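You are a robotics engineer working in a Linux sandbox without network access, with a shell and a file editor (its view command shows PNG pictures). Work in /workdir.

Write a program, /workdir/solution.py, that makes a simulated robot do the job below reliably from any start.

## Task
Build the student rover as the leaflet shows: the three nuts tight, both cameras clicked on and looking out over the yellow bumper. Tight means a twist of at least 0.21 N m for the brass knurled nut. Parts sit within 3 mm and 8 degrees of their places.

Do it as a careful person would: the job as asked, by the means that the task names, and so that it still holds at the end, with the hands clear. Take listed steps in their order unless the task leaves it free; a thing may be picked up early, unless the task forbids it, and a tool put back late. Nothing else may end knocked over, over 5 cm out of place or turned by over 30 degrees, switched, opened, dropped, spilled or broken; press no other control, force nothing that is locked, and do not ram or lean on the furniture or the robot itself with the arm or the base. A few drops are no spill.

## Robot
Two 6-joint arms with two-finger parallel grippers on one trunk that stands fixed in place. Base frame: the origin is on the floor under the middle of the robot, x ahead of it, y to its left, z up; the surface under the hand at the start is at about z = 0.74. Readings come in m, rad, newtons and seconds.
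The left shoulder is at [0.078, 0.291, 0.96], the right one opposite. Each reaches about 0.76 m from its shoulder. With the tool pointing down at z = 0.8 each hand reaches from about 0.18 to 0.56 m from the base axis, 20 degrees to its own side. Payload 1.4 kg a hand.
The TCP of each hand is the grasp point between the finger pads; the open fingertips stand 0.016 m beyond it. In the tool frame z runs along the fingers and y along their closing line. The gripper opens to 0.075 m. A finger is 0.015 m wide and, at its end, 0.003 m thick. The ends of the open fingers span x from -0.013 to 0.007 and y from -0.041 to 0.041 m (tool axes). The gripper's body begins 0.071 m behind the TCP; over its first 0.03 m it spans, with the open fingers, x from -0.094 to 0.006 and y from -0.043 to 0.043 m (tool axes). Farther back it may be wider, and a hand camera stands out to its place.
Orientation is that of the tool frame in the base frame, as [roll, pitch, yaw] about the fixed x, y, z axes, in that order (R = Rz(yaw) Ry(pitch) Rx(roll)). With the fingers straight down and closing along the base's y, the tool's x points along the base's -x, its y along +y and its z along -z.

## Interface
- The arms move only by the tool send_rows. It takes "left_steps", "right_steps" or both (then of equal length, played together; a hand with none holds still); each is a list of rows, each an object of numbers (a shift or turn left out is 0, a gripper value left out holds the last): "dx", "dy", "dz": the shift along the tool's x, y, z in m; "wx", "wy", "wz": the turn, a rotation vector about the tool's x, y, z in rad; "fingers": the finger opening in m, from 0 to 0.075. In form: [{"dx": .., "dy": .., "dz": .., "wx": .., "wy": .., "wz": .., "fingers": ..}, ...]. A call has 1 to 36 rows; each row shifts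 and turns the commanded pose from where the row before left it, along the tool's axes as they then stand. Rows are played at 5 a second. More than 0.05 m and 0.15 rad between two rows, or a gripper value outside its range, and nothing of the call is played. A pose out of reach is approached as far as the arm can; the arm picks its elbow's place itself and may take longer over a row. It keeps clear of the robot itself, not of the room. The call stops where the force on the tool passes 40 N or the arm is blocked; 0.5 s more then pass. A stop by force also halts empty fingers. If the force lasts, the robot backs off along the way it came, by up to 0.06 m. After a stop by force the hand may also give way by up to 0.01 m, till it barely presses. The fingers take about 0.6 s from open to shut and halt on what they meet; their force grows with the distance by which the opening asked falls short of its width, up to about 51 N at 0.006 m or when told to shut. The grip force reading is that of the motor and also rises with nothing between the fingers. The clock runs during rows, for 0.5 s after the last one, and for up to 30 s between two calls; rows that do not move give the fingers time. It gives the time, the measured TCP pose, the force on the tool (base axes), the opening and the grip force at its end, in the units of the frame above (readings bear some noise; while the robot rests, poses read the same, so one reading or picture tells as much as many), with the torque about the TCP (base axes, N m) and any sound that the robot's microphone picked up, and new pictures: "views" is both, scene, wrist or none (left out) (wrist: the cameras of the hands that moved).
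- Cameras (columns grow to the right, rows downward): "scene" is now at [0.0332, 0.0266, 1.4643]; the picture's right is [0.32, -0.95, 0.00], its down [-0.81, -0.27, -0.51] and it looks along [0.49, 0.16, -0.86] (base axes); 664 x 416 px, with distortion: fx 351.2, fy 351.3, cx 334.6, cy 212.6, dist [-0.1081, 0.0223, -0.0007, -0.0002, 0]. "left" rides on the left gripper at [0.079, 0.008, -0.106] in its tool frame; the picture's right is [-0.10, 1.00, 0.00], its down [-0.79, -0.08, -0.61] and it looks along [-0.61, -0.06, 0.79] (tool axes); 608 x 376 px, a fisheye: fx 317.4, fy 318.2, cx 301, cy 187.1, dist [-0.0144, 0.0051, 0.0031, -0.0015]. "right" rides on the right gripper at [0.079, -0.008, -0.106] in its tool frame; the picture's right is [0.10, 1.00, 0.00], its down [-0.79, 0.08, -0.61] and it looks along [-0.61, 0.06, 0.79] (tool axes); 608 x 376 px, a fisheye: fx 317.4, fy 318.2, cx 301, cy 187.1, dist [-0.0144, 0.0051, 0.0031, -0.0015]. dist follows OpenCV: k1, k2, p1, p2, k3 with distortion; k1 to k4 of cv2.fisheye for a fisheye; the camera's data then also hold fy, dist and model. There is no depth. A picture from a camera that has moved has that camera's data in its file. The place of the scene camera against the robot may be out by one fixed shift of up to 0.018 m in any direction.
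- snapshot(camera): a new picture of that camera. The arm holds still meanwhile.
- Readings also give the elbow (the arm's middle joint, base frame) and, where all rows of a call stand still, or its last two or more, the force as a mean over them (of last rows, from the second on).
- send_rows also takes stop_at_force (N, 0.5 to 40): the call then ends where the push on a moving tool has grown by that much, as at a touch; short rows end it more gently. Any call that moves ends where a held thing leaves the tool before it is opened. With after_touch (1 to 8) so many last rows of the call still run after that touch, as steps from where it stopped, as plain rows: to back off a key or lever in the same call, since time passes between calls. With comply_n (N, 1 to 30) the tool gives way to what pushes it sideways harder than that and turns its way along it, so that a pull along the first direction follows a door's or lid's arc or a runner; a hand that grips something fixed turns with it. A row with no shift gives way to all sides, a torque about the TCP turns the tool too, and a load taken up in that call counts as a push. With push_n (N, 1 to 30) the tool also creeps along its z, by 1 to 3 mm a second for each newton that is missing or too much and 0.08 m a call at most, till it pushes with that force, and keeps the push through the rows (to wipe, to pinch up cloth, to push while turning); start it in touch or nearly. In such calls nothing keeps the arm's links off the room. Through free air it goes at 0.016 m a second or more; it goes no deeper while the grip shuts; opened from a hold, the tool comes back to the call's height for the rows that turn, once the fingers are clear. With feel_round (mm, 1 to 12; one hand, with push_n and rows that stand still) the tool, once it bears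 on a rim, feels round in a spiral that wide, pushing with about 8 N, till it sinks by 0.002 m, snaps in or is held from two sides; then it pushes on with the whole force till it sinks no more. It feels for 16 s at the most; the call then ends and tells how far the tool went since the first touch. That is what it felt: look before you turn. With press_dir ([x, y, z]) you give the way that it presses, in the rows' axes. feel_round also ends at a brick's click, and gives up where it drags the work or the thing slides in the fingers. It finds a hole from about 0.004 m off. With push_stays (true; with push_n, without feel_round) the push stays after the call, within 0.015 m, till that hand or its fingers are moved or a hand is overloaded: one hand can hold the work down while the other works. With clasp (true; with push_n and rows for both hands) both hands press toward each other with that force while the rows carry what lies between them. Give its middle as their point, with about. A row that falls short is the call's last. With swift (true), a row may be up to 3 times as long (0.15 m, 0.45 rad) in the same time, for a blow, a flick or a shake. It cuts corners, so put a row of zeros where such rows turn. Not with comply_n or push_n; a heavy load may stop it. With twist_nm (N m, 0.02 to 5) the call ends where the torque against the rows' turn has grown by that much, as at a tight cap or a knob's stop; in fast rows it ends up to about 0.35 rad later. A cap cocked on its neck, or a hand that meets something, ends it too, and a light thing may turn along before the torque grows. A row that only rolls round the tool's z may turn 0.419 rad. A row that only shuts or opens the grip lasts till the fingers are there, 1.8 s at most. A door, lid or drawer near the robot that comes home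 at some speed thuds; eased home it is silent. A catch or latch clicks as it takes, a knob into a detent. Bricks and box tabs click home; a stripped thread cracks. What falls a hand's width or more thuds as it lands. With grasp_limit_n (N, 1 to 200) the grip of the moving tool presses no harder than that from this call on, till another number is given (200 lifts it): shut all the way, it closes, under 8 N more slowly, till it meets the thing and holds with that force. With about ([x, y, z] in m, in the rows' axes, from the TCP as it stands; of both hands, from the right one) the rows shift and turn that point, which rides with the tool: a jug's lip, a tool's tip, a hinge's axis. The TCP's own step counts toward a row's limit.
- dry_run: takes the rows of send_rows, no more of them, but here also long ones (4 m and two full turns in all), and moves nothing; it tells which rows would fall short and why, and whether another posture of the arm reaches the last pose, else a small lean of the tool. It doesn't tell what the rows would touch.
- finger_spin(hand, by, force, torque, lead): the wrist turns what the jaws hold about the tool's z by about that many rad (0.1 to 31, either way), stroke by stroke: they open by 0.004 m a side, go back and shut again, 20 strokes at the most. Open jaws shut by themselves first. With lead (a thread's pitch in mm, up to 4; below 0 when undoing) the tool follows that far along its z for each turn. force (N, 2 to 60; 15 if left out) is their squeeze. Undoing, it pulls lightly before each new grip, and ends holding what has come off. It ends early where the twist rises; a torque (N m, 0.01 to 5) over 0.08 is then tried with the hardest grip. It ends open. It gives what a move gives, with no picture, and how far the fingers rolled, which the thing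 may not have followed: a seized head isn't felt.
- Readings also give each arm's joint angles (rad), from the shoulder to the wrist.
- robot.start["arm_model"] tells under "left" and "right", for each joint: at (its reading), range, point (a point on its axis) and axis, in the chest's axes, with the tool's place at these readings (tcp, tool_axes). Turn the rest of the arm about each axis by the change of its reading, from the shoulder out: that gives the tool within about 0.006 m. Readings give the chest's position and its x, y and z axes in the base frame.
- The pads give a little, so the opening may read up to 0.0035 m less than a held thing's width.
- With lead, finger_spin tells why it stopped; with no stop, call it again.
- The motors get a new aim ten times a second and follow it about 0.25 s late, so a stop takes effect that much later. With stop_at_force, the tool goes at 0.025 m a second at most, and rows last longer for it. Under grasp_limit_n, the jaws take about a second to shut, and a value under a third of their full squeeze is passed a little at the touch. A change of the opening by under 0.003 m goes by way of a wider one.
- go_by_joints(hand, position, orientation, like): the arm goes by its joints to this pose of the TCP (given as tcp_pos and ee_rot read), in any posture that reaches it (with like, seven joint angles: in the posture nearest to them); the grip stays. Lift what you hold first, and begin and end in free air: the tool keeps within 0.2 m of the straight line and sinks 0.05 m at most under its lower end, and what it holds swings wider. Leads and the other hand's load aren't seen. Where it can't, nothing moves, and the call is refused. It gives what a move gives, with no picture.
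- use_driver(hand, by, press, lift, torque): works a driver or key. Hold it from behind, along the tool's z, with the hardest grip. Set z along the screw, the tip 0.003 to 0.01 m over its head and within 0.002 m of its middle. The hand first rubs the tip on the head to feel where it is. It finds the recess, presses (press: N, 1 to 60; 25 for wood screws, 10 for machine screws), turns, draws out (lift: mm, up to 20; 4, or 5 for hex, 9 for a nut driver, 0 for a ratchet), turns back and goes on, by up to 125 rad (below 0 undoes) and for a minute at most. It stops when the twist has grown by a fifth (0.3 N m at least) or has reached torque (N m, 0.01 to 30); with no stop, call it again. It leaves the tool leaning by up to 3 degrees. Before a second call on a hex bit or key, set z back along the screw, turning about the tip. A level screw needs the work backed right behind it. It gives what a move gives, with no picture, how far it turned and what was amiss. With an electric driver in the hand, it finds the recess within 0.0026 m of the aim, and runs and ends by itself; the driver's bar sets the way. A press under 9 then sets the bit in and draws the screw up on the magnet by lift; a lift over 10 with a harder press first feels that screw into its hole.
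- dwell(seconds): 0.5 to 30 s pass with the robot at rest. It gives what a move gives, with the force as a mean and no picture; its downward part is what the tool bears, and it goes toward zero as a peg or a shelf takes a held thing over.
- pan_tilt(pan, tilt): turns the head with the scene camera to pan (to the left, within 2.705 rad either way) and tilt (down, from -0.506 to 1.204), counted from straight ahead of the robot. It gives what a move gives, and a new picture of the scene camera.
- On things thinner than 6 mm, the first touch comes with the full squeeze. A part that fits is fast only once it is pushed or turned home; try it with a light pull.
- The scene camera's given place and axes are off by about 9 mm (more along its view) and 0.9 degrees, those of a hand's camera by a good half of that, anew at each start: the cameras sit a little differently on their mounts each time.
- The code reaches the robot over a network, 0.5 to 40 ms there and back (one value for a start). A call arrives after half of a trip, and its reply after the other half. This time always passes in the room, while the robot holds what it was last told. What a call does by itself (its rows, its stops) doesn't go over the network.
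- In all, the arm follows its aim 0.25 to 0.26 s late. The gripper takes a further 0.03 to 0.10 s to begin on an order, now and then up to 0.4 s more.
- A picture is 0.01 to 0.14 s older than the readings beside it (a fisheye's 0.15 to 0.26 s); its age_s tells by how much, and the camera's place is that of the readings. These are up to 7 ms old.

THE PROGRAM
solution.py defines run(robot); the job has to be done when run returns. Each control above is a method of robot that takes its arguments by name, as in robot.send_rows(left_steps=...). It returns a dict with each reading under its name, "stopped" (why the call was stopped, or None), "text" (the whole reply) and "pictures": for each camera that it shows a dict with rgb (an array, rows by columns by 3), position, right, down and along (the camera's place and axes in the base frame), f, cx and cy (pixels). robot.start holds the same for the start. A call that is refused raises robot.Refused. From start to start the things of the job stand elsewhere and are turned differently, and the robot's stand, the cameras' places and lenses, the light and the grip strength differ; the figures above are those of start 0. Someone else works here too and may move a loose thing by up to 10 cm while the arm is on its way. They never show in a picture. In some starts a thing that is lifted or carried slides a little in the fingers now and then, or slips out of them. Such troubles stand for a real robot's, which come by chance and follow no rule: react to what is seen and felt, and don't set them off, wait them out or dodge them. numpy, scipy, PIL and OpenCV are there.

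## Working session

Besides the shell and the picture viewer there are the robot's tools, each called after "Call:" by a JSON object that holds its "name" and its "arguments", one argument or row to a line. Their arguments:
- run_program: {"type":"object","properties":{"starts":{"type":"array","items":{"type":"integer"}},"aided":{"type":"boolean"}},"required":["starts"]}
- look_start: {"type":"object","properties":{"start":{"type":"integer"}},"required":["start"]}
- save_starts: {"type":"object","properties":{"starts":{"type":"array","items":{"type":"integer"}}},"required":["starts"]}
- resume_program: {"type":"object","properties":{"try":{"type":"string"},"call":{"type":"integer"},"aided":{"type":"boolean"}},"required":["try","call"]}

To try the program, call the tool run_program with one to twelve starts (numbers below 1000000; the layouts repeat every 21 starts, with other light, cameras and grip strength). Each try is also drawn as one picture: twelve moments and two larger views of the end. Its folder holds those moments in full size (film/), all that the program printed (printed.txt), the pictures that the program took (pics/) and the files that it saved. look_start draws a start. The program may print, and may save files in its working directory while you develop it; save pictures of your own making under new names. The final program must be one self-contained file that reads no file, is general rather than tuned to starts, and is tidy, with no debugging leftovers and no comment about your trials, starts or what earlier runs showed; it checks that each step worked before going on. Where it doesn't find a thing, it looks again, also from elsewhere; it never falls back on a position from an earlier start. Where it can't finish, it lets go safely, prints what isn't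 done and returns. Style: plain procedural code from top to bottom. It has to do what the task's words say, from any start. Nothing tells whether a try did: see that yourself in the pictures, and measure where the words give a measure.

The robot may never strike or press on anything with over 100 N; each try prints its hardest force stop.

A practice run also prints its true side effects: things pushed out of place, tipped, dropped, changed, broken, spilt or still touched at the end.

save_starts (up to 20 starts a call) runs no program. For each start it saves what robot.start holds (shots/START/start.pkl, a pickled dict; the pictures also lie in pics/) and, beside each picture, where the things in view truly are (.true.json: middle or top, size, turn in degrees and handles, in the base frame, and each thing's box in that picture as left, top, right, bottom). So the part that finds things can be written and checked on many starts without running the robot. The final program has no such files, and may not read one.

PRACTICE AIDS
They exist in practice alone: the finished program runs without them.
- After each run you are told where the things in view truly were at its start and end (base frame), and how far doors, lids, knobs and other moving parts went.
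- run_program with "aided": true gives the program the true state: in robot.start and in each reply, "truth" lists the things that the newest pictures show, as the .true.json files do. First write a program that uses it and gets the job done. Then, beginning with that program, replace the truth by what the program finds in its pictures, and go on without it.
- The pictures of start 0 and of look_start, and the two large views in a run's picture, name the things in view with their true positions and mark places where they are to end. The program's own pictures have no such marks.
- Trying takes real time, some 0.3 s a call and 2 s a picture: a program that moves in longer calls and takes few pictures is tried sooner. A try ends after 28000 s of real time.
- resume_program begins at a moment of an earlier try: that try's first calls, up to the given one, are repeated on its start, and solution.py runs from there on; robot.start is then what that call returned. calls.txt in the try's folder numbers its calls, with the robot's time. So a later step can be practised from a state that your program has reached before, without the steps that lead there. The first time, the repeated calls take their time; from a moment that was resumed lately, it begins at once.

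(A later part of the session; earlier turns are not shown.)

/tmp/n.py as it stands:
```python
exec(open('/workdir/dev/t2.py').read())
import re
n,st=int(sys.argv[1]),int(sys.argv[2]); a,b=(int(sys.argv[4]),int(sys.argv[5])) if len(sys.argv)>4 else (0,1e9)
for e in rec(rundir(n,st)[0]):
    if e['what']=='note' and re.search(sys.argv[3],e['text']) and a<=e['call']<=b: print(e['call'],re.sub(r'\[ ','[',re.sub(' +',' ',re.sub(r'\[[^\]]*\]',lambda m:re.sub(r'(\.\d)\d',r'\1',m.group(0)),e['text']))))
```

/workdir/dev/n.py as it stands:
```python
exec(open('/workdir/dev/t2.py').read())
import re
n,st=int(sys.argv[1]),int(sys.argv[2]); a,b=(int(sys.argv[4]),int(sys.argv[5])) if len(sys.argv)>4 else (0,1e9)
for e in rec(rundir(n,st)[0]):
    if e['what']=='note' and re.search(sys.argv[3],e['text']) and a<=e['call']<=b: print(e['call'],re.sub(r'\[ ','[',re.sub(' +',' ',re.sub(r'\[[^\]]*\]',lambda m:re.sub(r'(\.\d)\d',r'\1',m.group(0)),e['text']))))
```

```bash
cd /workdir && cat src/d_see.py
```

```text
# ---------------------------------------------------------------- where things are

POSE, PARENT = {}, {}  # each frame's pose in its parent frame; without a parent, in the robot's base frame
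LOST = {}  # the things that have to be found, each with where it was last
UPSET = set()  # those of them that may have fallen over


def kind_of(name):
    return name.split('#')[0]


def chain(name):
    return [] if name is None else [name] + chain(PARENT.get(name))


def place(name):
    return np.eye(4) if name is None else place(PARENT.get(name)) @ POSE[name]


def attach(name, parent, T=None):
    """Let a thing ride on another frame, at T or else where it is now."""
    POSE[name] = inv(place(parent)) @ place(name) if T is None else T
    PARENT[name] = parent


def lose(name, upset):
    """Take a thing off the table, in thought, till it is found again."""
    LOST.setdefault(name, place(name)[:2, 3])
    UPSET.update([name] * upset)
    attach(name, None, standing(0, 0))


def things(root=None):
    """Every thing with a shape, or those that ride on root."""
    return [name for name in POSE if kind_of(name) in MODEL and (root is None or root in chain(name))]


def loose_things():
    return [name for name in things() if PARENT.get(name) is None and name not in LOST]


def within(*spreads):
    """Information matrix for these spreads: mm along, then degrees about x, y and z."""
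    return np.diag((np.repeat(spreads, 6 // len(spreads)) * np.repeat([MM, pi / 180], 3)) ** -2.)


def upright(name, info):
    """Information given in the base's axes, turned into those of a thing."""
    R = block_diag(*[place(name)[:3, :3]] * 2)
    return R.T @ info @ R


def flat(name, mm, deg):
    """Freedom for a thing to slide and turn on what it lies on."""
    return {name: upright(name, within(mm, mm, .02, .01, .01, deg))}


# ---------------------------------------------------------------- fitting edges

def project(view, X):
    k = view['dist']
    if view['model'] == 'fisheye':
        r = np.hypot(X[..., 0], X[..., 1]) + 1e-12
        angle = np.arctan2(r, X[..., 2])
        s = np.minimum(angle, 1.3) ** 2
        scale = angle * (1 + s * (k[0] + s * (k[1] + s * (k[2] + s * k[3])))) / r
        x, y = X[..., 0] * scale, X[..., 1] * scale
    else:
        a, b = X[..., 0] / X[..., 2], X[..., 1] / X[..., 2]
        s = a * a + b * b
        scale = 1 + s * (k[0] + s * (k[1] + s * k[4]))
        x = a * scale + 2 * k[2] * a * b + k[3] * (s + 2 * a * a)
        y = b * scale + 2 * k[3] * a * b + k[2] * (s + 2 * b * b)
    return np.stack([view['f'] * x + view['cx'], view['fy'] * y + view['cy']], -1)


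def as_view(picture, camera):
    smooth = cv2.GaussianBlur(np.asarray(picture['rgb'], np.float32), (0, 0), .6)
    strip = cv2.blur(smooth, (1, 4))[::4]
    grain = max(1.0, np.median(norm(strip[:, 2:] - strip[:, :-2], axis=2)))
    return dict(picture, frame=camera + ' camera', smooth=smooth, grain=grain)


def in_picture(view, X, uv):
    rows, columns = view['smooth'].shape[:2]
    return (uv > 4).all(-1) & (uv < (columns - 5, rows - 5)).all(-1) & (X[..., 2] > .53 * norm(X, axis=-1))


def hidden(view, X, names):
    """Which of the points X (camera frame) lie behind one of the named things."""
    out, far = np.zeros(len(X), bool), norm(X, axis=1)
    camera = place(view['frame'])
    for name in names:
        T = inv(place(name)) @ camera
        eye, ways = T[:3, 3], X @ T[:3, :3].T
        if name == view['frame'].replace('camera', 'stalk'):
            continue
        for body in MODEL[kind_of(name)]:
            if 'planes' not in body:
                continue
            middle = body['middle'] - eye
            near = np.flatnonzero(~out & (middle @ middle - (ways @ middle / far) ** 2 < (body['radius'] + .002) ** 2))
            if len(near):
                rate = ways[near] @ body['planes'][:, :3].T
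                room = -.1 * MM - body['planes'][:, :3] @ eye - body['planes'][:, 3]
                t = room / np.where(np.abs(rate) < 1e-12, 1e-12, rate)
                out[near] |= np.maximum(np.where(rate < 0, t, 0).max(1), 0) < np.where(rate >= 0, t, 1).min(1).clip(max=1)
    return out


def edges(view, names, covers=None):
    """Points along those edges of the named things that the view should show, or None."""
    to_camera, found = inv(place(view['frame'])), []
    for name in names:
        T = to_camera @ place(name)
        for body in MODEL[kind_of(name)]:
            weight = body.get('telling', body['weight']) if 'explained' in view else body['weight']
            if not weight:
                continue
            V = carry(T, body['points'])
            ahead = V.mean(0) / norm(V.mean(0))
            if ahead[2] < .2 or (V @ ahead).min() < .01:
                continue
            if 'planes' in body:
                spread = (V / (V @ ahead)[:, None])[:, :2].astype(np.float32)
                V = V[cv2.convexHull(spread, returnPoints=False)[:, 0]]
            elif 'finger' not in name and abs(T[:3, :3] @ body['normal'] @ ahead) < .2:
                continue
            uv = project(view, V)
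            step, hop = np.roll(V, -1, 0) - V, np.roll(uv, -1, 0) - uv
            sense = np.sign(np.sum(uv[:, 0] * hop[:, 1] - uv[:, 1] * hop[:, 0]))
            run = np.append(0, np.cumsum(norm(hop, axis=1) + 1e-9))
            count = max(6, int(run[-1] / 3))
            at = np.interp((np.arange(count) + .5) * run[-1] / count, run, np.arange(len(run)))
            i = at.astype(int)
            found.append((V[i] + step[i] * (at - i)[:, None], sense * step[i], np.tile(body['tone'], (count, 1)),
                          np.full(count, weight), np.full(count, name)))
    if not found:
        return None
    E = dict(zip(('X', 'along', 'tone', 'weight', 'owner'), map(np.concatenate, zip(*found))))
    E['uv'] = project(view, E['X'])
    way = project(view, E['X'] + E['along'] * 1e-3) - E['uv']
    E['normal'] = way[:, ::-1] * (1, -1) / (norm(way, axis=1)[:, None] + 1e-18)
    keep = np.flatnonzero(in_picture(view, E['X'], E['uv']))
    if 'explained' in view:
        keep = keep[view['explained'][tuple(E['uv'][keep, ::-1].round().astype(int).T)] == 0]
    keep = keep[~hidden(view, E['X'][keep], covers or things())]
    return {key: column[keep] for key, column in E.items()} if len(keep) else None


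def match(view, E, reach):
    """Where along each point's normal the picture has edges of the right tone, and how clear they are (0 to 1)."""
    offsets = np.arange(-reach - 3, reach + 3.1, .5)
    n, profile = E['normal'][:, None], 0
    for aside in (-1, 0, 1):
        at = (E['uv'][:, None] + n * offsets[:, None] + aside * n[..., ::-1] * (1, -1)).astype(np.float32)
        profile = profile + cv2.remap(view['smooth'], at, None, cv2.INTER_CUBIC, borderMode=cv2.BORDER_REPLICATE) / 3
    own = profile[:, :-4] - profile[:, 4:]
    drop, count = own.copy(), np.ones((len(own), 1, 1), np.float32)
    for step in (1, -1):
        joined = (norm(np.roll(E['uv'], step, 0) - E['uv'], axis=1) < 4) & (norm(np.roll(n, step, 0) - n, axis=2)[:, 0] < .7)
        drop[joined] += np.roll(own, step, 0)[joined]
        count[joined] += 1
    drop /= count
    contrast = norm(drop, axis=2)
    strength = np.where(E['tone'].any(1)[:, None], np.einsum('ndc,nc->nd', drop, E['tone']).clip(0), contrast)
    a, b, c = strength[:, :-2], strength[:, 1:-1], strength[:, 2:]
    peak = (b > a) & (b >= c) & (b > view['grain']) & (b > .25 * cv2.dilate(contrast, np.ones((1, 11)))[:, 1:-1])
    clear = peak * (.6 * b ** 2 / (b ** 2 + (2 * view['grain']) ** 2) + .45 * b / (b + 20))
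    where = offsets[3:-3] + .25 * peak * (a - c) / np.minimum(a - 2 * b + c, -1e-6)
    where -= .6 * (own.sum(2) / (profile[:, :-4] + profile[:, 4:]).sum(2).clip(1))[:, 1:-1]  # light bleeds into dark
    best = np.argsort(-clear, axis=1)[:, :2 + int(reach / 5)]
    return np.take_along_axis(where, best, 1), np.take_along_axis(clear, best, 1)


def slopes(view, E, frames):
    """How each edge point moves along its normal, in pixels, per twist of each frame."""
    g = np.stack([np.sum((project(view, E['X'] + d) - E['uv']) * E['normal'], 1) for d in np.eye(3) * 1e-6], 1) * 1e6
    J, owners = np.zeros((len(g), 6 * len(frames))), np.unique(E['owner'])
    for k, frame in enumerate(frames):
        sign = np.isin(E['owner'], [name for name in owners if frame in chain(name)]) - 1. * (frame in chain(view['frame']))
        if sign.any():
            T = inv(place(frame)) @ place(view['frame'])
            local = g @ T[:3, :3].T
            J[:, 6 * k:6 * k + 6] = np.c_[local, np.cross(carry(T, E['X']), local)] * sign[:, None]
    return J


def fit(views, names, free, guesses=40, centres=None):
    """Move the frames in free {frame: information on its pose} till the edges of the named things fit the views.

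    Many guesses are tried at first, so that no edge is taken for its neighbour. Returns the frames' covariance.
    """
    centres = {**{frame: POSE[frame] for frame in free}, **(centres or {})}
    info = block_diag(*free.values())
    H, scatter = info[None], np.linalg.cholesky(np.linalg.inv(info))
    for stage, count in enumerate((guesses, guesses // 4, 1, 1)):
        seen = [(view, E) for view, E in ((view, edges(view, names)) for view in views) if E]
        if not seen or not count:
            continue
        J = np.vstack([slopes(view, E, free) for view, E in seen])
        blur = np.concatenate([np.hypot(.55, .15 * MM * view['f'] / norm(E['X'], axis=1)) for view, E in seen])
        weight = np.concatenate([E['weight'] for _, E in seen]) * .27 / blur
        off = np.concatenate([twist(inv(centres[frame]) @ POSE[frame]) for frame in free])
        x = np.random.default_rng(stage).normal(size=(count, len(off))) @ scatter.T
        x *= np.linspace(0, 1, count)[:, None] ** .5 * (.4 if stage else 1.7)
        reach = int(np.clip(np.percentile(np.abs(x @ J.T), 97) + 3, 3, 36))
        where, clear = map(np.vstack, zip(*(match(view, E, reach) for view, E in seen)))
        for width in (max(4, reach / 4), 3, 2, 1.5, 1, 1) if count > 1 else (1.5, 1, 1):
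            miss = np.float32(where - (x @ J.T)[..., None])
            near = np.float32(clear) * np.exp(-.5 * (miss / np.float32(width * blur[:, None])).clip(-9, 9) ** 2)
            miss, near = np.take_along_axis(miss, near.argmax(2)[..., None], 2)[..., 0], near.max(2)
            score = near @ weight - .5 * np.sum((x + off) @ info * (x + off), 1)
            w = near * weight / (width * blur ** 2)
            H = (J.T * w[:, None]) @ J + info
            x = x + np.linalg.solve(H, ((w * miss) @ J - (x + off) @ info)[..., None])[..., 0]
        for frame, step in zip(free, x[score.argmax()].reshape(-1, 6)):
            POSE[frame] = POSE[frame] @ untwist(step)
    return np.linalg.inv(H[0])


def tally(views, names):
    """How many of the things' edge points the views confirm, and how many they should show."""
    confirmed, expected = 0, 0
    for view in views:
        E = edges(view, names)
        if E:
            where, clear = match(view, E, 2)
            blur = np.hypot(.8, .25 * MM * view['f'] / norm(E['X'], axis=1))
            confirmed += E['weight'] @ (clear * np.exp(-.5 * (where / blur[:, None]) ** 2)).max(1)
            expected += E['weight'].sum()
    return confirmed, expected


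def agreement(views, names):
    confirmed, expected = tally(views, names)
    return confirmed / (expected + 3)


def evidence(views, names):
    """Above zero, the views speak for the things being where they are thought to be; below zero, against it."""
    confirmed, expected = tally(views, names)
    return confirmed - .38 * expected


def sightings(view, names, span):
    """The likeliest shifts of the things across the picture, within span pixels, as turns about the camera."""
    E = edges(view, names)
    if not E:
        return []
    soft = cv2.GaussianBlur(view['smooth'], (0, 0), .8)
    slope = [np.pad(cv2.Sobel(soft, -1, dx, 1 - dx) / 4, ((span, span), (span, span), (0, 0))) for dx in (1, 0)]
    size = 2 * span + 1
    score = np.zeros((size, size), np.float32)
    for i in range(0, len(E['uv']), 1 + len(E['uv']) // 300):
        (u, v), (nx, ny), tone = E['uv'][i].round().astype(int), np.float32(E['normal'][i]), np.float32(E['tone'][i])
        gx, gy = (g[v:v + size, u:u + size] for g in slope)
        across, along = gx * nx + gy * ny, gx * ny - gy * nx
        if tone.any():
            s = (-across @ tone - np.abs(along @ tone)).clip(0) ** 2
        else:
            s = ((across ** 2 - 3 * along ** 2) @ np.ones(3, np.float32)).clip(0)
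        score += E['weight'][i] * s / (s + (2 * view['grain']) ** 2)
    score = cv2.GaussianBlur(score, (0, 0), 1)
    v, u = np.nonzero((score == cv2.dilate(score, np.ones((7, 7)))) & (score > .7 * score.max()))
    middle = E['X'].mean(0)
    rate = (project(view, middle + np.cross(np.eye(3) * 1e-4, middle)) - project(view, middle)).T * 1e4
    return [untwist(np.r_[0, 0, 0, np.linalg.pinv(rate) @ (u[i] - span, v[i] - span)]) for i in np.argsort(-score[v, u])[:4]]


# ---------------------------------------------------------------- searching the table

CELL = 2.5 * MM
FAR = 0.62  # beyond this x, the table is hardly within reach


def tints(rgb, table):
    """Brightness and hue against the table's colour."""
    ratio = (np.asarray(rgb) / table).clip(0, 1.6)
    return np.float32((ratio - 1) @ np.array([(.33, .33, .33), (1.8, -1.8, 0), (-.7, -.7, 1.4)]).T)


def stamp(names, eye, middle, half):
    """The things in their colours, as the eye sees them against the table round middle; the last layer is a mask."""
    image = np.zeros((2 * half + 1, 2 * half + 1, 4), np.float32)
    for name in names:
        T = place(name)
        for body in MODEL[kind_of(name)]:
            if body['colour']:
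                V = carry(T, body['points']) - eye
                cast = eye[:2] + V[:, :2] * (TABLE - eye[2]) / V[:, 2:].clip(max=-.005)
                outline = np.int32(((cast - middle) / CELL + half) * 16)
                if 'planes' in body:
                    areas = (cv2.convexHull(outline), .75), (cv2.convexHull(outline[V[:, 2] > V[:, 2].max() - .004]), 1)
                else:
                    areas = [(outline, 1)] * (cv2.contourArea(outline, True) > 0)
                for area, light in areas:
                    cv2.fillPoly(image, [area], tints(np.multiply(body['colour'], light), BEIGE).tolist() + [1], shift=4)
    return image


def table_colour(view):
    X = carry(inv(place(view['frame'])), level(np.mgrid[.27:.7:.006, -.18:.62:.006].reshape(2, -1).T, TABLE))
    u, v = project(view, X[in_picture(view, X, project(view, X))]).astype(int).T
    colours = np.vstack([view['smooth'][v, u], BEIGE])
    return np.median(colours[colours.sum(1) >= .75 * np.percentile(colours.sum(1), 80)], axis=0)


def table_map(view, middle, half, known):
    """The tints of the table round middle as from straight above, less shade and the known things."""
    camera, table = place(view['frame']), table_colour(view)
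    cells = (np.mgrid[-half:half + 1, -half:half + 1].T * CELL).reshape(-1, 2)
    X = carry(inv(camera), level(cells + middle, TABLE)).reshape(2 * half + 1, -1, 3)
    uv = project(view, X)
    seen = in_picture(view, X, uv) * (1 - stamp(known, camera[:3, 3], middle, half)[..., 3])
    rgb = cv2.remap(view['smooth'], np.float32(uv), None, cv2.INTER_LINEAR)
    image = tints(rgb, table)
    bare = seen * (np.abs(image) < (.4, .15, .1)).all(2)
    shade = cv2.GaussianBlur(image[..., 0] * bare, (0, 0), 9) / (cv2.GaussianBlur(bare, (0, 0), 9) + .05)
    return tints(rgb, table * (1 + shade[..., None])) * seen[..., None]


def search(view, name, spots, radius):
    """Poses on the table, within radius of the spots, where the view has the thing's colours; the best first."""
    eye, kind, before = place(view['frame'])[:3, 3], kind_of(name), POSE[name]
    half, found = int((norm(SKIN[kind], axis=1).max() + .03) / CELL), []
    size = half + int(radius / CELL)
    for spot in spots:
        image = table_map(view, spot, size, [other for other in things() if name not in chain(other)])
        energy = (image ** 2).sum(2)
        for yaw in [0] if kind in ROUND else range(-180, 180, 12):
            POSE[name] = standing(*spot, yaw)
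            layers = stamp(things(name), eye, spot, half)
            pattern, mask = cv2.GaussianBlur(layers[..., :3], (0, 0), .7), cv2.dilate(layers[..., 3], np.ones((9, 9)))
            score = 2 * cv2.matchTemplate(image, pattern, cv2.TM_CCORR) / (
                cv2.matchTemplate(energy, mask, cv2.TM_CCORR) + (pattern ** 2).sum() + 1e-3)
            _, top, _, at = cv2.minMaxLoc(score)
            x, y = spot + (np.array(at) + half - size) * CELL
            found.append((top - .06 * (abs(yaw) > 90) - 3 * max(0, x - FAR), standing(x, y, yaw)))
    POSE[name] = before
    return sorted(found, key=lambda one: -one[0])


def find(view, name, spots, radius):
    """Put the thing where it best fits the view, if it is seen anywhere near the spots."""
    before, tried, best = POSE[name], [], (1.1, None)
    for colour, T in search(view, name, spots, radius):
        if len(tried) == 8 or colour < max(.4, best[0] - 1):
            break
        if all(norm(gap(T, other)[:3]) > .015 or norm(gap(T, other)[3:]) > .1 for other in tried):
            tried.append(T)
            POSE[name] = T
            fit([view], things(name), flat(name, 4, 5), 20)
            best = max(best, (colour + agreement([view], things(name)), POSE[name]), key=lambda one: one[0])
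    POSE[name] = before if best[1] is None else best[1]
    return best[1] is not None


# ---------------------------------------------------------------- searching for what has fallen

def main_body(kind):
    return max((body for body in MODEL[kind] if 'planes' in body), key=lambda body: np.ptp(body['points'], axis=0).prod())


def middle_of(kind):
    return main_body(kind)['middle']


def bottom(kind, T):
    return carry(T, SKIN[kind])[:, 2].min()


def rests(kind):
    """The ways in which a thing can lie or lean, as poses over the point under its middle."""
    sides = [turn(), turn(y=90), turn(y=180), turn(y=-90), turn(x=90), turn(x=-90)]
    if kind in ROUND:
        sides = sides[:3] + [turn(y=102)] if kind == 'nut' else sides[:2] + [turn(y=75)]
    elif kind in PLATES:
        sides = sides[:1]
    body = main_body(kind)['points'] if kind in STICKS else SKIN[kind]
    return [pose(None, -np.append(carry(T, middle_of(kind))[:2], carry(T, body)[:, 2].min())) @ T for T in sides]


def on_surface(xy, but):
    """The points at these places on the table, or on the highest plate over it."""
    points = level(xy, TABLE)
    for name in set(PLATES) & set(POSE) - {but}:
        plate, T = MODEL[name][0], place(name)
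        local = level(carry(inv(T), points)[:, :2], plate['middle'][2])
        over = (local @ plate['planes'][:, :3].T + plate['planes'][:, 3] < 0).all(1)
        points[over, 2] = points[over, 2].clip(carry(T, plate['points'])[:, 2].max())
    return points


def keep_for_search(view, frame):
    """Fix a hand's view where it was taken, and blank out in it what the known things account for."""
    blank, E = np.zeros(view['smooth'].shape[:2], np.uint8), edges(view, things())
    if E:
        blank[tuple(E['uv'][:, ::-1].round().astype(int).T)] = 1
    for name in things():
        X = carry(inv(place(view['frame'])) @ place(name), SKIN[kind_of(name)])
        X = X[X[:, 2] > .5 * norm(X, axis=1)]
        if len(X) and name not in PLATES and 'stalk' not in name:
            cv2.fillConvexPoly(blank, cv2.convexHull(np.int32(project(view, X).round())), 1)
    attach(frame, None, place(view['frame']))
    return dict(view, frame=frame, explained=cv2.dilate(blank, np.ones((5, 5))), table=table_colour(view))


def edge_maps(view):
    """How strong the unexplained edges are near each pixel, for each of twelve directions."""
    gx, gy = (cv2.Sobel(cv2.GaussianBlur(view['smooth'], (0, 0), .8), -1, dx, 1 - dx) / 4 for dx in (1, 0))
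    maps = []
    for angle in np.arange(12) * pi / 12:
        s = ((gx * cos(angle) + gy * sin(angle)) ** 2 - 6 * (gx * sin(angle) - gy * cos(angle)) ** 2).sum(2).clip(0)
        s = np.float32(s / (s + (3 * view['grain']) ** 2 + 60)) * (1 - view['explained'])
        maps.append(cv2.GaussianBlur(cv2.dilate(s, np.ones((3, 3))), (0, 0), 1.5))
    return np.pad((maps - .7 * np.mean(maps, 0))[:, 1:-1, 1:-1], ((0, 0), (1, 1), (1, 1)))


def off_colour(view, name):
    """How far the picture's colour is from the thing's own, where the thing should show."""
    body = main_body(kind_of(name))
    X = carry(inv(place(view['frame'])) @ place(name), body['points'][::1 + len(body['points']) // 40])
    X = X.mean(0) + (X - X.mean(0)) * np.resize((.2, .45, .7), len(X))[:, None]
    uv = project(view, X)
    u, v = uv[in_picture(view, X, uv) & ~hidden(view, X, set(things()) - {name})].astype(int).T
    own = tints(body['colour'], BEIGE)
    miss = (tints(view['smooth'][v, u], view['table']) - own) / (1 + norm(own[1:]))
    return np.median(norm(miss * (.4 if body['colour'][0] > 120 else 1, 1, 1), axis=1)) if len(u) else 0


def rummage(view, name, spot):
    """Poses near spot, lying on any side, in which a lost thing would account for edges in the view."""
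    kind, camera, maps, found = kind_of(name), place(view['frame']), edge_maps(view), []
    cells = np.mgrid[-.045:.045:.003, -.045:.045:.003].reshape(2, -1).T
    for tile in spot + np.mgrid[-.135:.14:.09, -.135:.14:.09].reshape(2, -1).T:
        points = on_surface(tile + cells, name)
        shifts = (points - points.mean(0))[:, None] @ camera[:3, :3]
        for side, rest in enumerate(rests(kind)):
            count = 1 if kind in ROUND and abs(rest[2, 2]) > .9 else int(norm(carry(rest, SKIN[kind])[:, :2], axis=1).max() / .0008)
            for yaw in np.arange(count) * 360 / count:
                POSE[name] = pose(None, points.mean(0)) @ turn(z=yaw) @ rest
                E = edges(view, [name], [name])
                if E:
                    some = slice(0, None, 1 + len(E['X']) // 40)
                    u, v = project(view, E['X'][some] + shifts).round().astype(int).T
                    way = np.round(np.arctan2(*E['normal'][some].T[::-1]) / pi * 12).astype(int) % 12
                    score = maps[way[:, None], v.clip(0, maps.shape[1] - 1), u.clip(0, maps.shape[2] - 1)].sum(0)
                    found.append((score.max() / (len(way) + 3), side, pose(None, points[score.argmax()]) @ turn(z=yaw) @ rest))
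    chosen = []
    for _, side, POSE[name] in sorted(found, key=lambda one: -one[0])[:400]:
        middle = carry(POSE[name], middle_of(kind))
        crowd = sum(side == other and norm(middle - at) < .015 for other, at, _ in chosen)
        if len(chosen) < 20 and crowd < 3 and middle[0] < FAR + .035 and off_colour(view, name) < .33:
            chosen.append((side, middle, POSE[name]))
    return [T for _, _, T in chosen]
```

```bash
cd /workdir && cat src/f_look.py dev/hooks.py dev/x1.py dev/x2.py dev/res.sh dev/ed.py dev/x5.py; ls dev; ls
```

```text
# ---------------------------------------------------------------- looking and calibrating

SIGHTS = {hand: [] for hand in HANDS}  # joint readings, with where the tool was seen to be
TABLE_SPOTS = np.mgrid[.34:.7:.22, -.12:.7:.22].reshape(2, -1).T


def stated_pose(view):
    axes = np.array([view['right'], view['down'], view['along']]).T
    return pose(Rotation.from_matrix(axes).as_matrix(), view['position'])


def turn_head(aside):
    """Look at the table, or so many radians to the left of its middle."""
    scene = take_in(LIVE['robot'].pan_tilt(pan=.35 + aside, tilt=1.0))[0]
    POSE['scene camera'] = stated_pose(scene)
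    return scene


def refit(views, names, frame, info, guesses):
    """Fit one frame, with more freedom if the views ask for it. Returns whether they did."""
    start, best = POSE[frame], (-1, None, 0)
    for level_, width in enumerate((1, 5)):
        if best[0] < .66 and (guesses or not level_):
            POSE[frame] = start
            fit(views, names, {frame: info / width ** 2}, guesses * width)
            confirmed, expected = tally(views, names)
            best = max(best, ((confirmed - 4 * level_) / (expected + 3) - .1 * level_, POSE[frame], level_),
                       key=lambda one: one[0])
    POSE[frame] = best[1]
    return best[2] > 0


def measure(views, roots, loose=None, guesses=30):
    """Fit the hands that took the views, and the things on roots; loose gives more freedom to some frames."""
    loose, centres = loose or {}, dict(POSE)
    hands = {PARENT[view['frame']]: within(1, .25) for view in views}
    names = sorted({name for root in roots for name in things(root)})
    steady = [name for name in names if not set(chain(name)) & set(loose)]
    jobs = [([view], steady, hand, hands[hand] / 2, guesses) for view, hand in zip(views, hands)]
    for job in jobs + [(views, things(frame), frame, loose[frame], 2 * guesses) for frame in loose]:
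        if refit(*job):
            note('WIDE', job[2], twist(inv(centres[job[2]]) @ POSE[job[2]]) * 1e3)
            centres[job[2]] = POSE[job[2]]
    fit(views, names, {**hands, **{root: flat(root, .7, .5)[root] for root in roots if PARENT.get(root) is None}, **loose}, 0, centres)
    for hand in hands:
        DRIFT[hand] = gap(tool_at(hand, joints(hand)), POSE[hand])


def likeliest(views, name, guesses):
    """Fit each guess at a thing's pose to the views and keep the best; returns its evidence."""
    best = -np.inf, POSE[name]
    for POSE[name] in guesses:
        far = refit(views, [name], name, upright(name, within(4, 4, .6, 1.2, 1.2, 5)), 16)
        best = max(best, (evidence(views, [name]) - 4 * far, POSE[name]), key=lambda one: one[0])
    POSE[name] = best[1]
    return best[0]


def recognise(views, name, spot, guesses):
    """Find a lost thing near spot in these views, whichever way up it lies; returns whether it is there."""
    kind = kind_of(name)
    if likeliest(views, name, guesses + [T for view in views for T in rummage(view, name, spot)]) < 0:
        return False
    middle = pose(None, middle_of(kind))
    twins = [POSE[name] @ middle @ pose(R) @ inv(middle) for R in Rotation.create_group('O').as_matrix()]
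    floor = on_surface([carry(POSE[name], middle_of(kind))[:2]], name)[0, 2]
    twins = [raised(T, floor - bottom(kind, T)) for T in twins if lean(T) < 120 or kind not in STICKS + PLATES]
    score = likeliest(views, name, [POSE[name]] + twins)
    return score > 8 and agreement(views, [name]) > .46 and np.median([off_colour(view, name) for view in views]) < .3


def neighbours(hand, count=6):
    return sorted(loose_things(), key=lambda name: norm(gap(POSE[hand], POSE[name])[:2]) - .15 * (name == 'base'))[:count]


def calibrate(hand):
    """Fit the arm's offsets to all that its camera has seen."""
    sights = SIGHTS[hand][:6] + SIGHTS[hand][6:][-14:]
    angles = [q + SAG * weight_torque(hand, q) for q, _ in sights]
    usual = np.array([10, 12, 12, 50, 40, 50, 12, 10, 6]) * 1e-3

    def misses(x):
        offsets = x * usual
        gaps = [gap(pose(None, offsets[6:]) @ links(hand, q + offsets[:6])[0], T) for q, (_, T) in zip(angles, sights)]
        return np.append(gaps / np.repeat([.001, .004], 3), x)

    BIAS[hand] = least_squares(misses, BIAS[hand] / usual, loss='soft_l1', f_scale=2, max_nfev=8).x * usual
    DRIFT[hand] = gap(tool_at(hand, joints(hand)), POSE[hand])


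def take_bearings(hand, T):
    """Look from T and find from the things in view where the hand truly is."""
    travel(hand, tool_at(hand, overhead(hand, T, T[2, 3])))
    view, roots = snap(hand), loose_things()
    names = [name for root in roots for name in things(root)]
    before, camera, best = dict(POSE), place(view['frame']), (0, None)
    for roll in (0, 4, -4):
        POSE.update(before)
        POSE[hand] = camera @ turn(z=roll) @ inv(POSE[view['frame']])
        for swing in sightings(view, names, 40 if SIGHTS[hand] else 90):
            POSE.update(before)
            POSE[hand] = camera @ turn(z=roll) @ inv(swing) @ inv(POSE[view['frame']])
            fit([view], names, {hand: within(12, 12, 6, 2, 2, 2)}, 12)
            fit([view], things('base'), {hand: within(6, 1.4)}, 12)
            for root in roots[1:]:
                fit([view], things(root), flat(root, 4, 3), 24)
            fit([view], names, {hand: within(6, 1.4), **{root: flat(root, 4, 3)[root] for root in roots}, **flat('base', .7, .5)}, 0,
                {root: before[root] for root in roots})
            best = max(best, (agreement([view], names), dict(POSE)), key=lambda one: one[0])
            if best[0] > .6:
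                break
        if best[0] > .6:
            break
    POSE.update(best[1] if best[0] > .45 else before)
    DRIFT[hand] = np.zeros(6)
    if best[0] > .45:
        for root in roots:
            fit([view], things(root), flat(root, 4, 3))
        if not SIGHTS['left']:
            correction = pose(None, gap(POSE[hand], before[hand])[:3] * (1, 1, 0))
            POSE.update({name: correction @ POSE[name] for name in roots + [hand]})
        SIGHTS[hand].append((joints(hand), POSE[hand]))
        calibrate(hand)
    return best[0]


def find_on_table(scene, name):
    """Find a thing in the head camera's view, standing as it should; returns whether it is there."""
    return find(scene, name, [LOST[name]], .13) or find(scene, name, TABLE_SPOTS, .115)


def survey(robot):
    """Park the arms, find the parts, and calibrate cameras and arms."""
    LIVE['robot'] = robot
    views = take_in(robot.start)
    for hand in HANDS:
        AIM[hand] = joints(hand)
        attach('palm#' + hand, hand, np.eye(4))
        attach(hand + ' stalk', hand, np.eye(4))
        view = next(view for view in views if view['frame'] == hand + ' camera')
        attach(view['frame'], hand, inv(read_tool(hand)) @ stated_pose(view))
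    for hand in HANDS:
        park(hand)
        play(hand, [], fingers=OPEN, rest=1)
        view = snap(hand)
        fit([view], ['finger+#' + hand, 'finger-#' + hand], {view['frame']: within(5, 5, 8, .5, .5, .5)}, 100)
    for name in ('base', 'top deck', 'plywood deck', 'battery#0', 'battery#1', 'rack', 'crossbar', 'computer',
                 'black camera', 'nut#0', 'nut#1', 'nut#2', 'white camera'):
        POSE[name], LOST[name] = standing(0, 0), TABLE_SPOTS.mean(0)
    for i, y in enumerate(PEGS):
        attach(f'short post#{i}', 'rack', shift(-26, y, 14))
        attach(f'long post#{i}', 'rack', shift(26, y, 14))
    for i, x in enumerate((-26, 26)):
        attach(f'mast#{i}', 'rack', shift(x, -75, 2))
    for aside in (0, -.3, .3):
        if LOST:
            scene = turn_head(aside)
            for name in list(LOST):
                if find(scene, name, TABLE_SPOTS, .115):
                    del LOST[name]
    if 'base' in LOST or 'rack' in LOST:
        raise Trouble('the base or the rack of posts was not found')
    for hand, root, outlooks in (
            ('left', 'base', ((-40, 0, 1.0, -5, 15), (-60, 170, .98, 10, 15), (-30, -120, .98, -30, 30), (-90, -220, .9, -20, 20))),
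            ('right', 'rack', ((-130, 0, .96, 40, 20), (-130, 110, 1.0, 70, 35), (-170, -40, .88, 10, 10)))):
        for x, y, z, yaw, pitch in outlooks:
            take_bearings(hand, standing(*POSE[root][:2, 3], 0, z) @ shift(x, y) @ pointing(yaw, pitch))
        park(hand)
    fit([turn_head(0)], [name for root in loose_things() for name in things(root)], {'scene camera': within(12, .8)}, 100)

# ---- dev hooks
import pickle, time, traceback
REC=[]
def _state(): return dict(POSE=dict(POSE),PARENT=dict(PARENT),BIAS=dict(BIAS),DRIFT=dict(DRIFT),LIVE={k:v for k,v in LIVE.items() if k not in('robot','pictures','truth','arm_model')})
def _thin(v):
    d={k:x for k,x in v.items() if k not in('rgb','smooth')}; d['sum']=int(np.asarray(v['rgb'],np.int64).sum()); return d
def note(*a):
    s=' '.join(str(np.round(x,2)) if isinstance(x,(float,np.ndarray,np.floating)) else str(x) for x in a)
    REC.append(dict(what='note',text=s,t=LIVE.get('time_s'),call=_calls[0]))
_calls=[0]
_as_view=as_view
def as_view(p,c):
    v=_as_view(p,c); v['call']=_calls[0]; return v
class _Robot:
    def __init__(s,r): s._r=r; s.start=r.start; s.Refused=r.Refused
    def __getattr__(s,n):
        def f(**k):
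            _calls[0]+=1; r=getattr(s._r,n)(**k)
            if n!='snapshot': REC.append(dict(what='call',name=n,call=_calls[0],opts={a:b for a,b in k.items() if 'steps' not in a},aim=dict(AIM),reply={a:b for a,b in r.items() if a!='pictures'}))
            elif 'truth' in r: REC.append(dict(what='truth',truth=r['truth'],call=_calls[0]))
            return r
        return f
def _wrap(n,views=False):
    f=globals()[n]
    def g(*a,**k):
        e=dict(what=n,args=(([_thin(v) for v in a[0]],)+a[1:] if views else a),kw=k,before=_state(),call=_calls[0],t=LIVE.get('time_s'))
        try:
            e['result']=f(*a,**k); return e['result']
        finally:
            e['after']=_state(); REC.append(e)
    globals()[n]=g
_find=find
def find(view,name,*a,**k):
    e=dict(what='find',args=([_thin(view)],name)+a,kw=k,before=_state(),call=_calls[0]); e['result']=_find(view,name,*a,**k); e['after']=_state(); REC.append(e); return e['result']
_wrap('measure',True); _wrap('take_bearings'); _wrap('steer'); _wrap('trim')
_SAVE=('POSE','PARENT','BIAS','DRIFT','AIM','LEAD','KICK',"SIGHTS","FITTED","LOST","UPSET")
def checkpoint(tag):
    import copy
    REC.append(dict(what='check',tag=tag,call=_calls[0],state=copy.deepcopy({k:globals()[k] for k in _SAVE}))); note('CHECK',tag,'cpu',round(time.process_time()),'real',round(time.time()-_t0))
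def restore(robot,st):
    for k,v in st.items(): globals()[k].clear(); globals()[k].update(v)
    LIVE['robot']=robot; take_in(robot.start)
final_run=run
def run(robot):
    global _t0
    _t0=time.time(); np.set_printoptions(suppress=True,linewidth=200,precision=2)
    try: experiment(_Robot(robot))
    except BaseException as err: note('CRASH',[(f.name,f.lineno) for f in traceback.extract_tb(err.__traceback__)][2:],repr(err))
    checkpoint('end'); pickle.dump(REC,open('rec.pkl','wb'))
import random
DROPS={}
_steer=steer
def steer(hand,path,*a,**k):
    name=held(hand)
    if name in DROPS and traceback.extract_stack()[-2].name=='travel':
        P=np.array([links(hand,q)[0][:3,3] for q in [joints(hand)]+list(path)]); d=np.cumsum(norm(np.diff(P,axis=0),axis=1))
        n=min(len(path),1+int((d<DROPS.pop(name)).sum()))
        _steer(hand,path[:n],False); note('DROP',name,place(name)[:3,3]*1e3)
        play(hand,[],fingers=opening(hand)+.01,rest=3); lose(name,True)
        raise Trouble('dropped on purpose')
    return _steer(hand,path,*a,**k)
experiment=final_run
def experiment(robot):
    restore(robot,STATE)
    names=[n for n,_ in STEPS]
    for name,seat in STEPS[names.index(FROM):names.index(TO)+1]:
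        if name not in SKIP: see_through(name,seat)
#!/bin/sh
# res.sh run start tag from to skip
cd /workdir; ./mk.sh ${X:-x2}; echo "FROM,TO,SKIP='$4','$5','$6'" >> solution.py; python3 dev/st.py $1 $2 "$3"
import os; os.chdir('/workdir')
def sub(f,a,b):
    f='src/'+[x for x in os.listdir('src') if x.startswith(f)][0]
    s=open(f).read(); assert s.count(a)==1,(f,a,s.count(a)); open(f,'w').write(s.replace(a,b))
def cut(f,a,b,new):
    f='src/'+[x for x in os.listdir('src') if x.startswith(f)][0]
    s=open(f).read(); i=s.index(a); j=s.index(b,i+1) if b else len(s); open(f,'w').write(s[:i]+new+s[j:])
def experiment(robot):
    survey(robot); checkpoint('survey'); name='crossbar'; hand='left'; home=standing(.315,POSE[name][1,3],0)
    V=[(3,22.5,40,200),(4.5,22,30,200),(5,22.5,40,200),(7,22,30,200),(4.5,23.5,30,200),(3,21.3,20,200)]*4
    for k,(x,z,p,F) in enumerate(V):
        best=easiest(hand,[place(name)@shift(z=z)@turn(z=a)@shift(x)@pointing(0,p)@shift(z=-10) for a in range(-45,46,15)],.045,cKDTree(obstacles(hand,[name])),hand_points(hand,.03))
        if best[0]==np.inf: note('VAR',x,z,p,F,'none'); continue
        grip=shift(z=z)@turn(z=-45+15*best[1])@shift(x)@pointing(0,p)@shift(z=-10)
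        try: approach(hand,name,grip,.008)
        except Trouble: get_clear(); take_stock(name); continue
        before=place(name); h0=POSE[hand]
        play(hand, [slack(hand)], fingers=.011, rest=1)
        play(hand, [], fingers=0, rest=4, grasp_limit_n=F)
        view=snap(hand); measure([view], neighbours(hand, 7) + [name], {name: upright(name, within(1.5, 1.5, .1, .7, .7, 3))})
        A=before@turn(z=-45+15*best[1])
        note('VAR',x,z,p,-45+15*best[1],opening(hand)*1e3,twist(inv(A)@place(name))[:2]*1e3,heading(inv(before)@place(name)),(carry(inv(A)@h0,(.0065,0,.016))*1e3)-(0,0,13.5))
        if opening(hand)>.004 and norm(gap(home,place(name))[:2])>.012:
            attach('grip#' + hand, hand, shift(z=8)); attach(name, 'grip#' + hand); withdraw(hand,20); set_down(hand,home)
        else:
            open_up(hand); POSE[name]=standing(*POSE[name][:2,3],heading(POSE[name])); withdraw(hand,30)
armerr.pkl
armfit.py
c.py
cam.py
cams4.pkl
cat.py
dims.json
dims.py
dims1.json
e2.py
e3.py
e4.py
e5.py
ed.py
f.py
hooks.py
kin.py
lint.py
mounts.pkl
mounts2.pkl
mv0.py
n.py
nut.py
p.py
par.sh
plan.py
pm.py
r.py
res.sh
rum.py
shape.py
sk.py
st.py
stats.py
sv.py
t2.py
tl.py
tq.py
track.py
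v.py
x1.py
x2.py
x3.py
x4.py
x5.py
__pycache__
dev
mk.sh
old
pics
runs
shots
solution.py
src
start0
```

```bash
cd /workdir && cp -r src old/src021 && grep -h -o "[^.]*robot's body[^.]*\." runs/*/*/calls.txt 2>/dev/null | sort | uniq -c | head; cat dev/r.py; cat dev/stats.py; cat dev/plan.py; ls runs | tail -5; ls runs/021* | head -20
```

```text
# r.py run regex [width]: notes over all starts of a run
import sys; sys.argv[0]='n.py'
exec(open('/workdir/dev/t2.py').read())
import re
for d in rundir(int(sys.argv[1])):
    print('==',d.split('start')[-1])
    for e in rec(d):
        if e['what']=='note' and re.search(sys.argv[2],e['text']): print(e['call'],re.sub(r'\[ ','[',re.sub(' +',' ',re.sub(r'\[[^\]]*\]',lambda m:re.sub(r'(\.\d)\d',r'\1',m.group(0)),e['text']))).replace("'",'').replace('; the commanded pose is now the measured one','')[:int((sys.argv+[170])[3])])
import sys; sys.argv[0]='n.py'
exec(open('/workdir/dev/t2.py').read())
import re,collections
S=collections.defaultdict(lambda:collections.defaultdict(list))
for d in [d for n in sys.argv[1:] for d in rundir(int(n))]:
    cur=None; t0=0
    for e in rec(d):
        if e['what']!='note': continue
        t=e['text']; f=[float(x) for x in re.findall(r'(?<![#\w.])-?\d+\.?\d*',t)]
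        if t.startswith('PLAN'): cur=re.match(r'PLAN ([a-z ]+?)(#| \d)',t).group(1); on=True
        if t.startswith('bring'): on=False
        if cur is None: continue
        if t.startswith('load') and on: S[cur]['load'].append(f[0]); S[cur]['base'].append(f[1]); S[cur]['n'].append(f[2])
        if t.startswith('pick look') and on: S[cur]['pick'].append(f[0])
        if t.startswith('SEATED'): S[cur]['seat'].append(f[0]); S[cur]['dxy'].append(hypot(f[1],f[2])); S[cur]['dz'].append(f[3]); S[cur]['ang'].append(norm(f[4:7]))
        if t.startswith('CHECK put'): S[cur]['t'].append(e['t']-t0); t0=e['t']
for k,v in S.items(): print(k.ljust(13),' '.join('%s %s'%(a,'/'.join('%.3g'%x for x in np.percentile(b,[0,5,50] if a in('load','base') else [0,50] if a in('n','pick','seat') else [50] if a=='t' else [0,100] if a=='dz' else [100]))) for a,b in v.items()))
# offline: planner on the recognised drop outcomes of run 020
import sys; sys.argv[0]='n.py'
exec(open('/workdir/dev/t2.py').read())
out=[]
def note(*a): out.append(' '.join(str(round(x,1)) if isinstance(x,float) else str(x) for x in a[2:]))
for d in rundir(20)[int(sys.argv[1])::2]:
    R=rec(d); G=pickle.load(open(f'/tmp/got{d[-1]}','rb'))
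    for name,T in G.items():
        if 'look' in name or (lean(T)<20 and len(sys.argv)==2): continue
        if len(sys.argv)>2 and not any(k in name for k in sys.argv[2].split(',')): continue
        setstate([e for e in R if e['what']=='check'][0]['state']); out.clear()
        for n,seat in STEPS:
            if n==name: break
            attach(n,'base',seat)
        attach(name,None,T); t0=time.time()
        try:
            for k in range(6):
                h,g,w,s,spot=next_move(name,seat)
                if spot is None: break
                POSE[name]=spot
        except Trouble as t: out.append('NONE l%.0f'%lean(T))
        print(d[-1],name[:8],'%.2f %.2f %.0f'%(*T[:2,3],carry(T,middle_of(kind_of(name)))[2]*1e3-740),' | '.join(out).replace('left','L').replace('right','R'),'%.0fs'%(time.time()-t0),flush=True)
022_start104
022_start106
023_start102
023_start104
023_start105
runs/021_start100:
calls.txt
film
film.png
pics
printed.txt
rec.pkl
solution.py

runs/021_start101:
calls.txt
film
film.png
pics
printed.txt
rec.pkl
solution.py

runs/021_start102:
calls.txt
```

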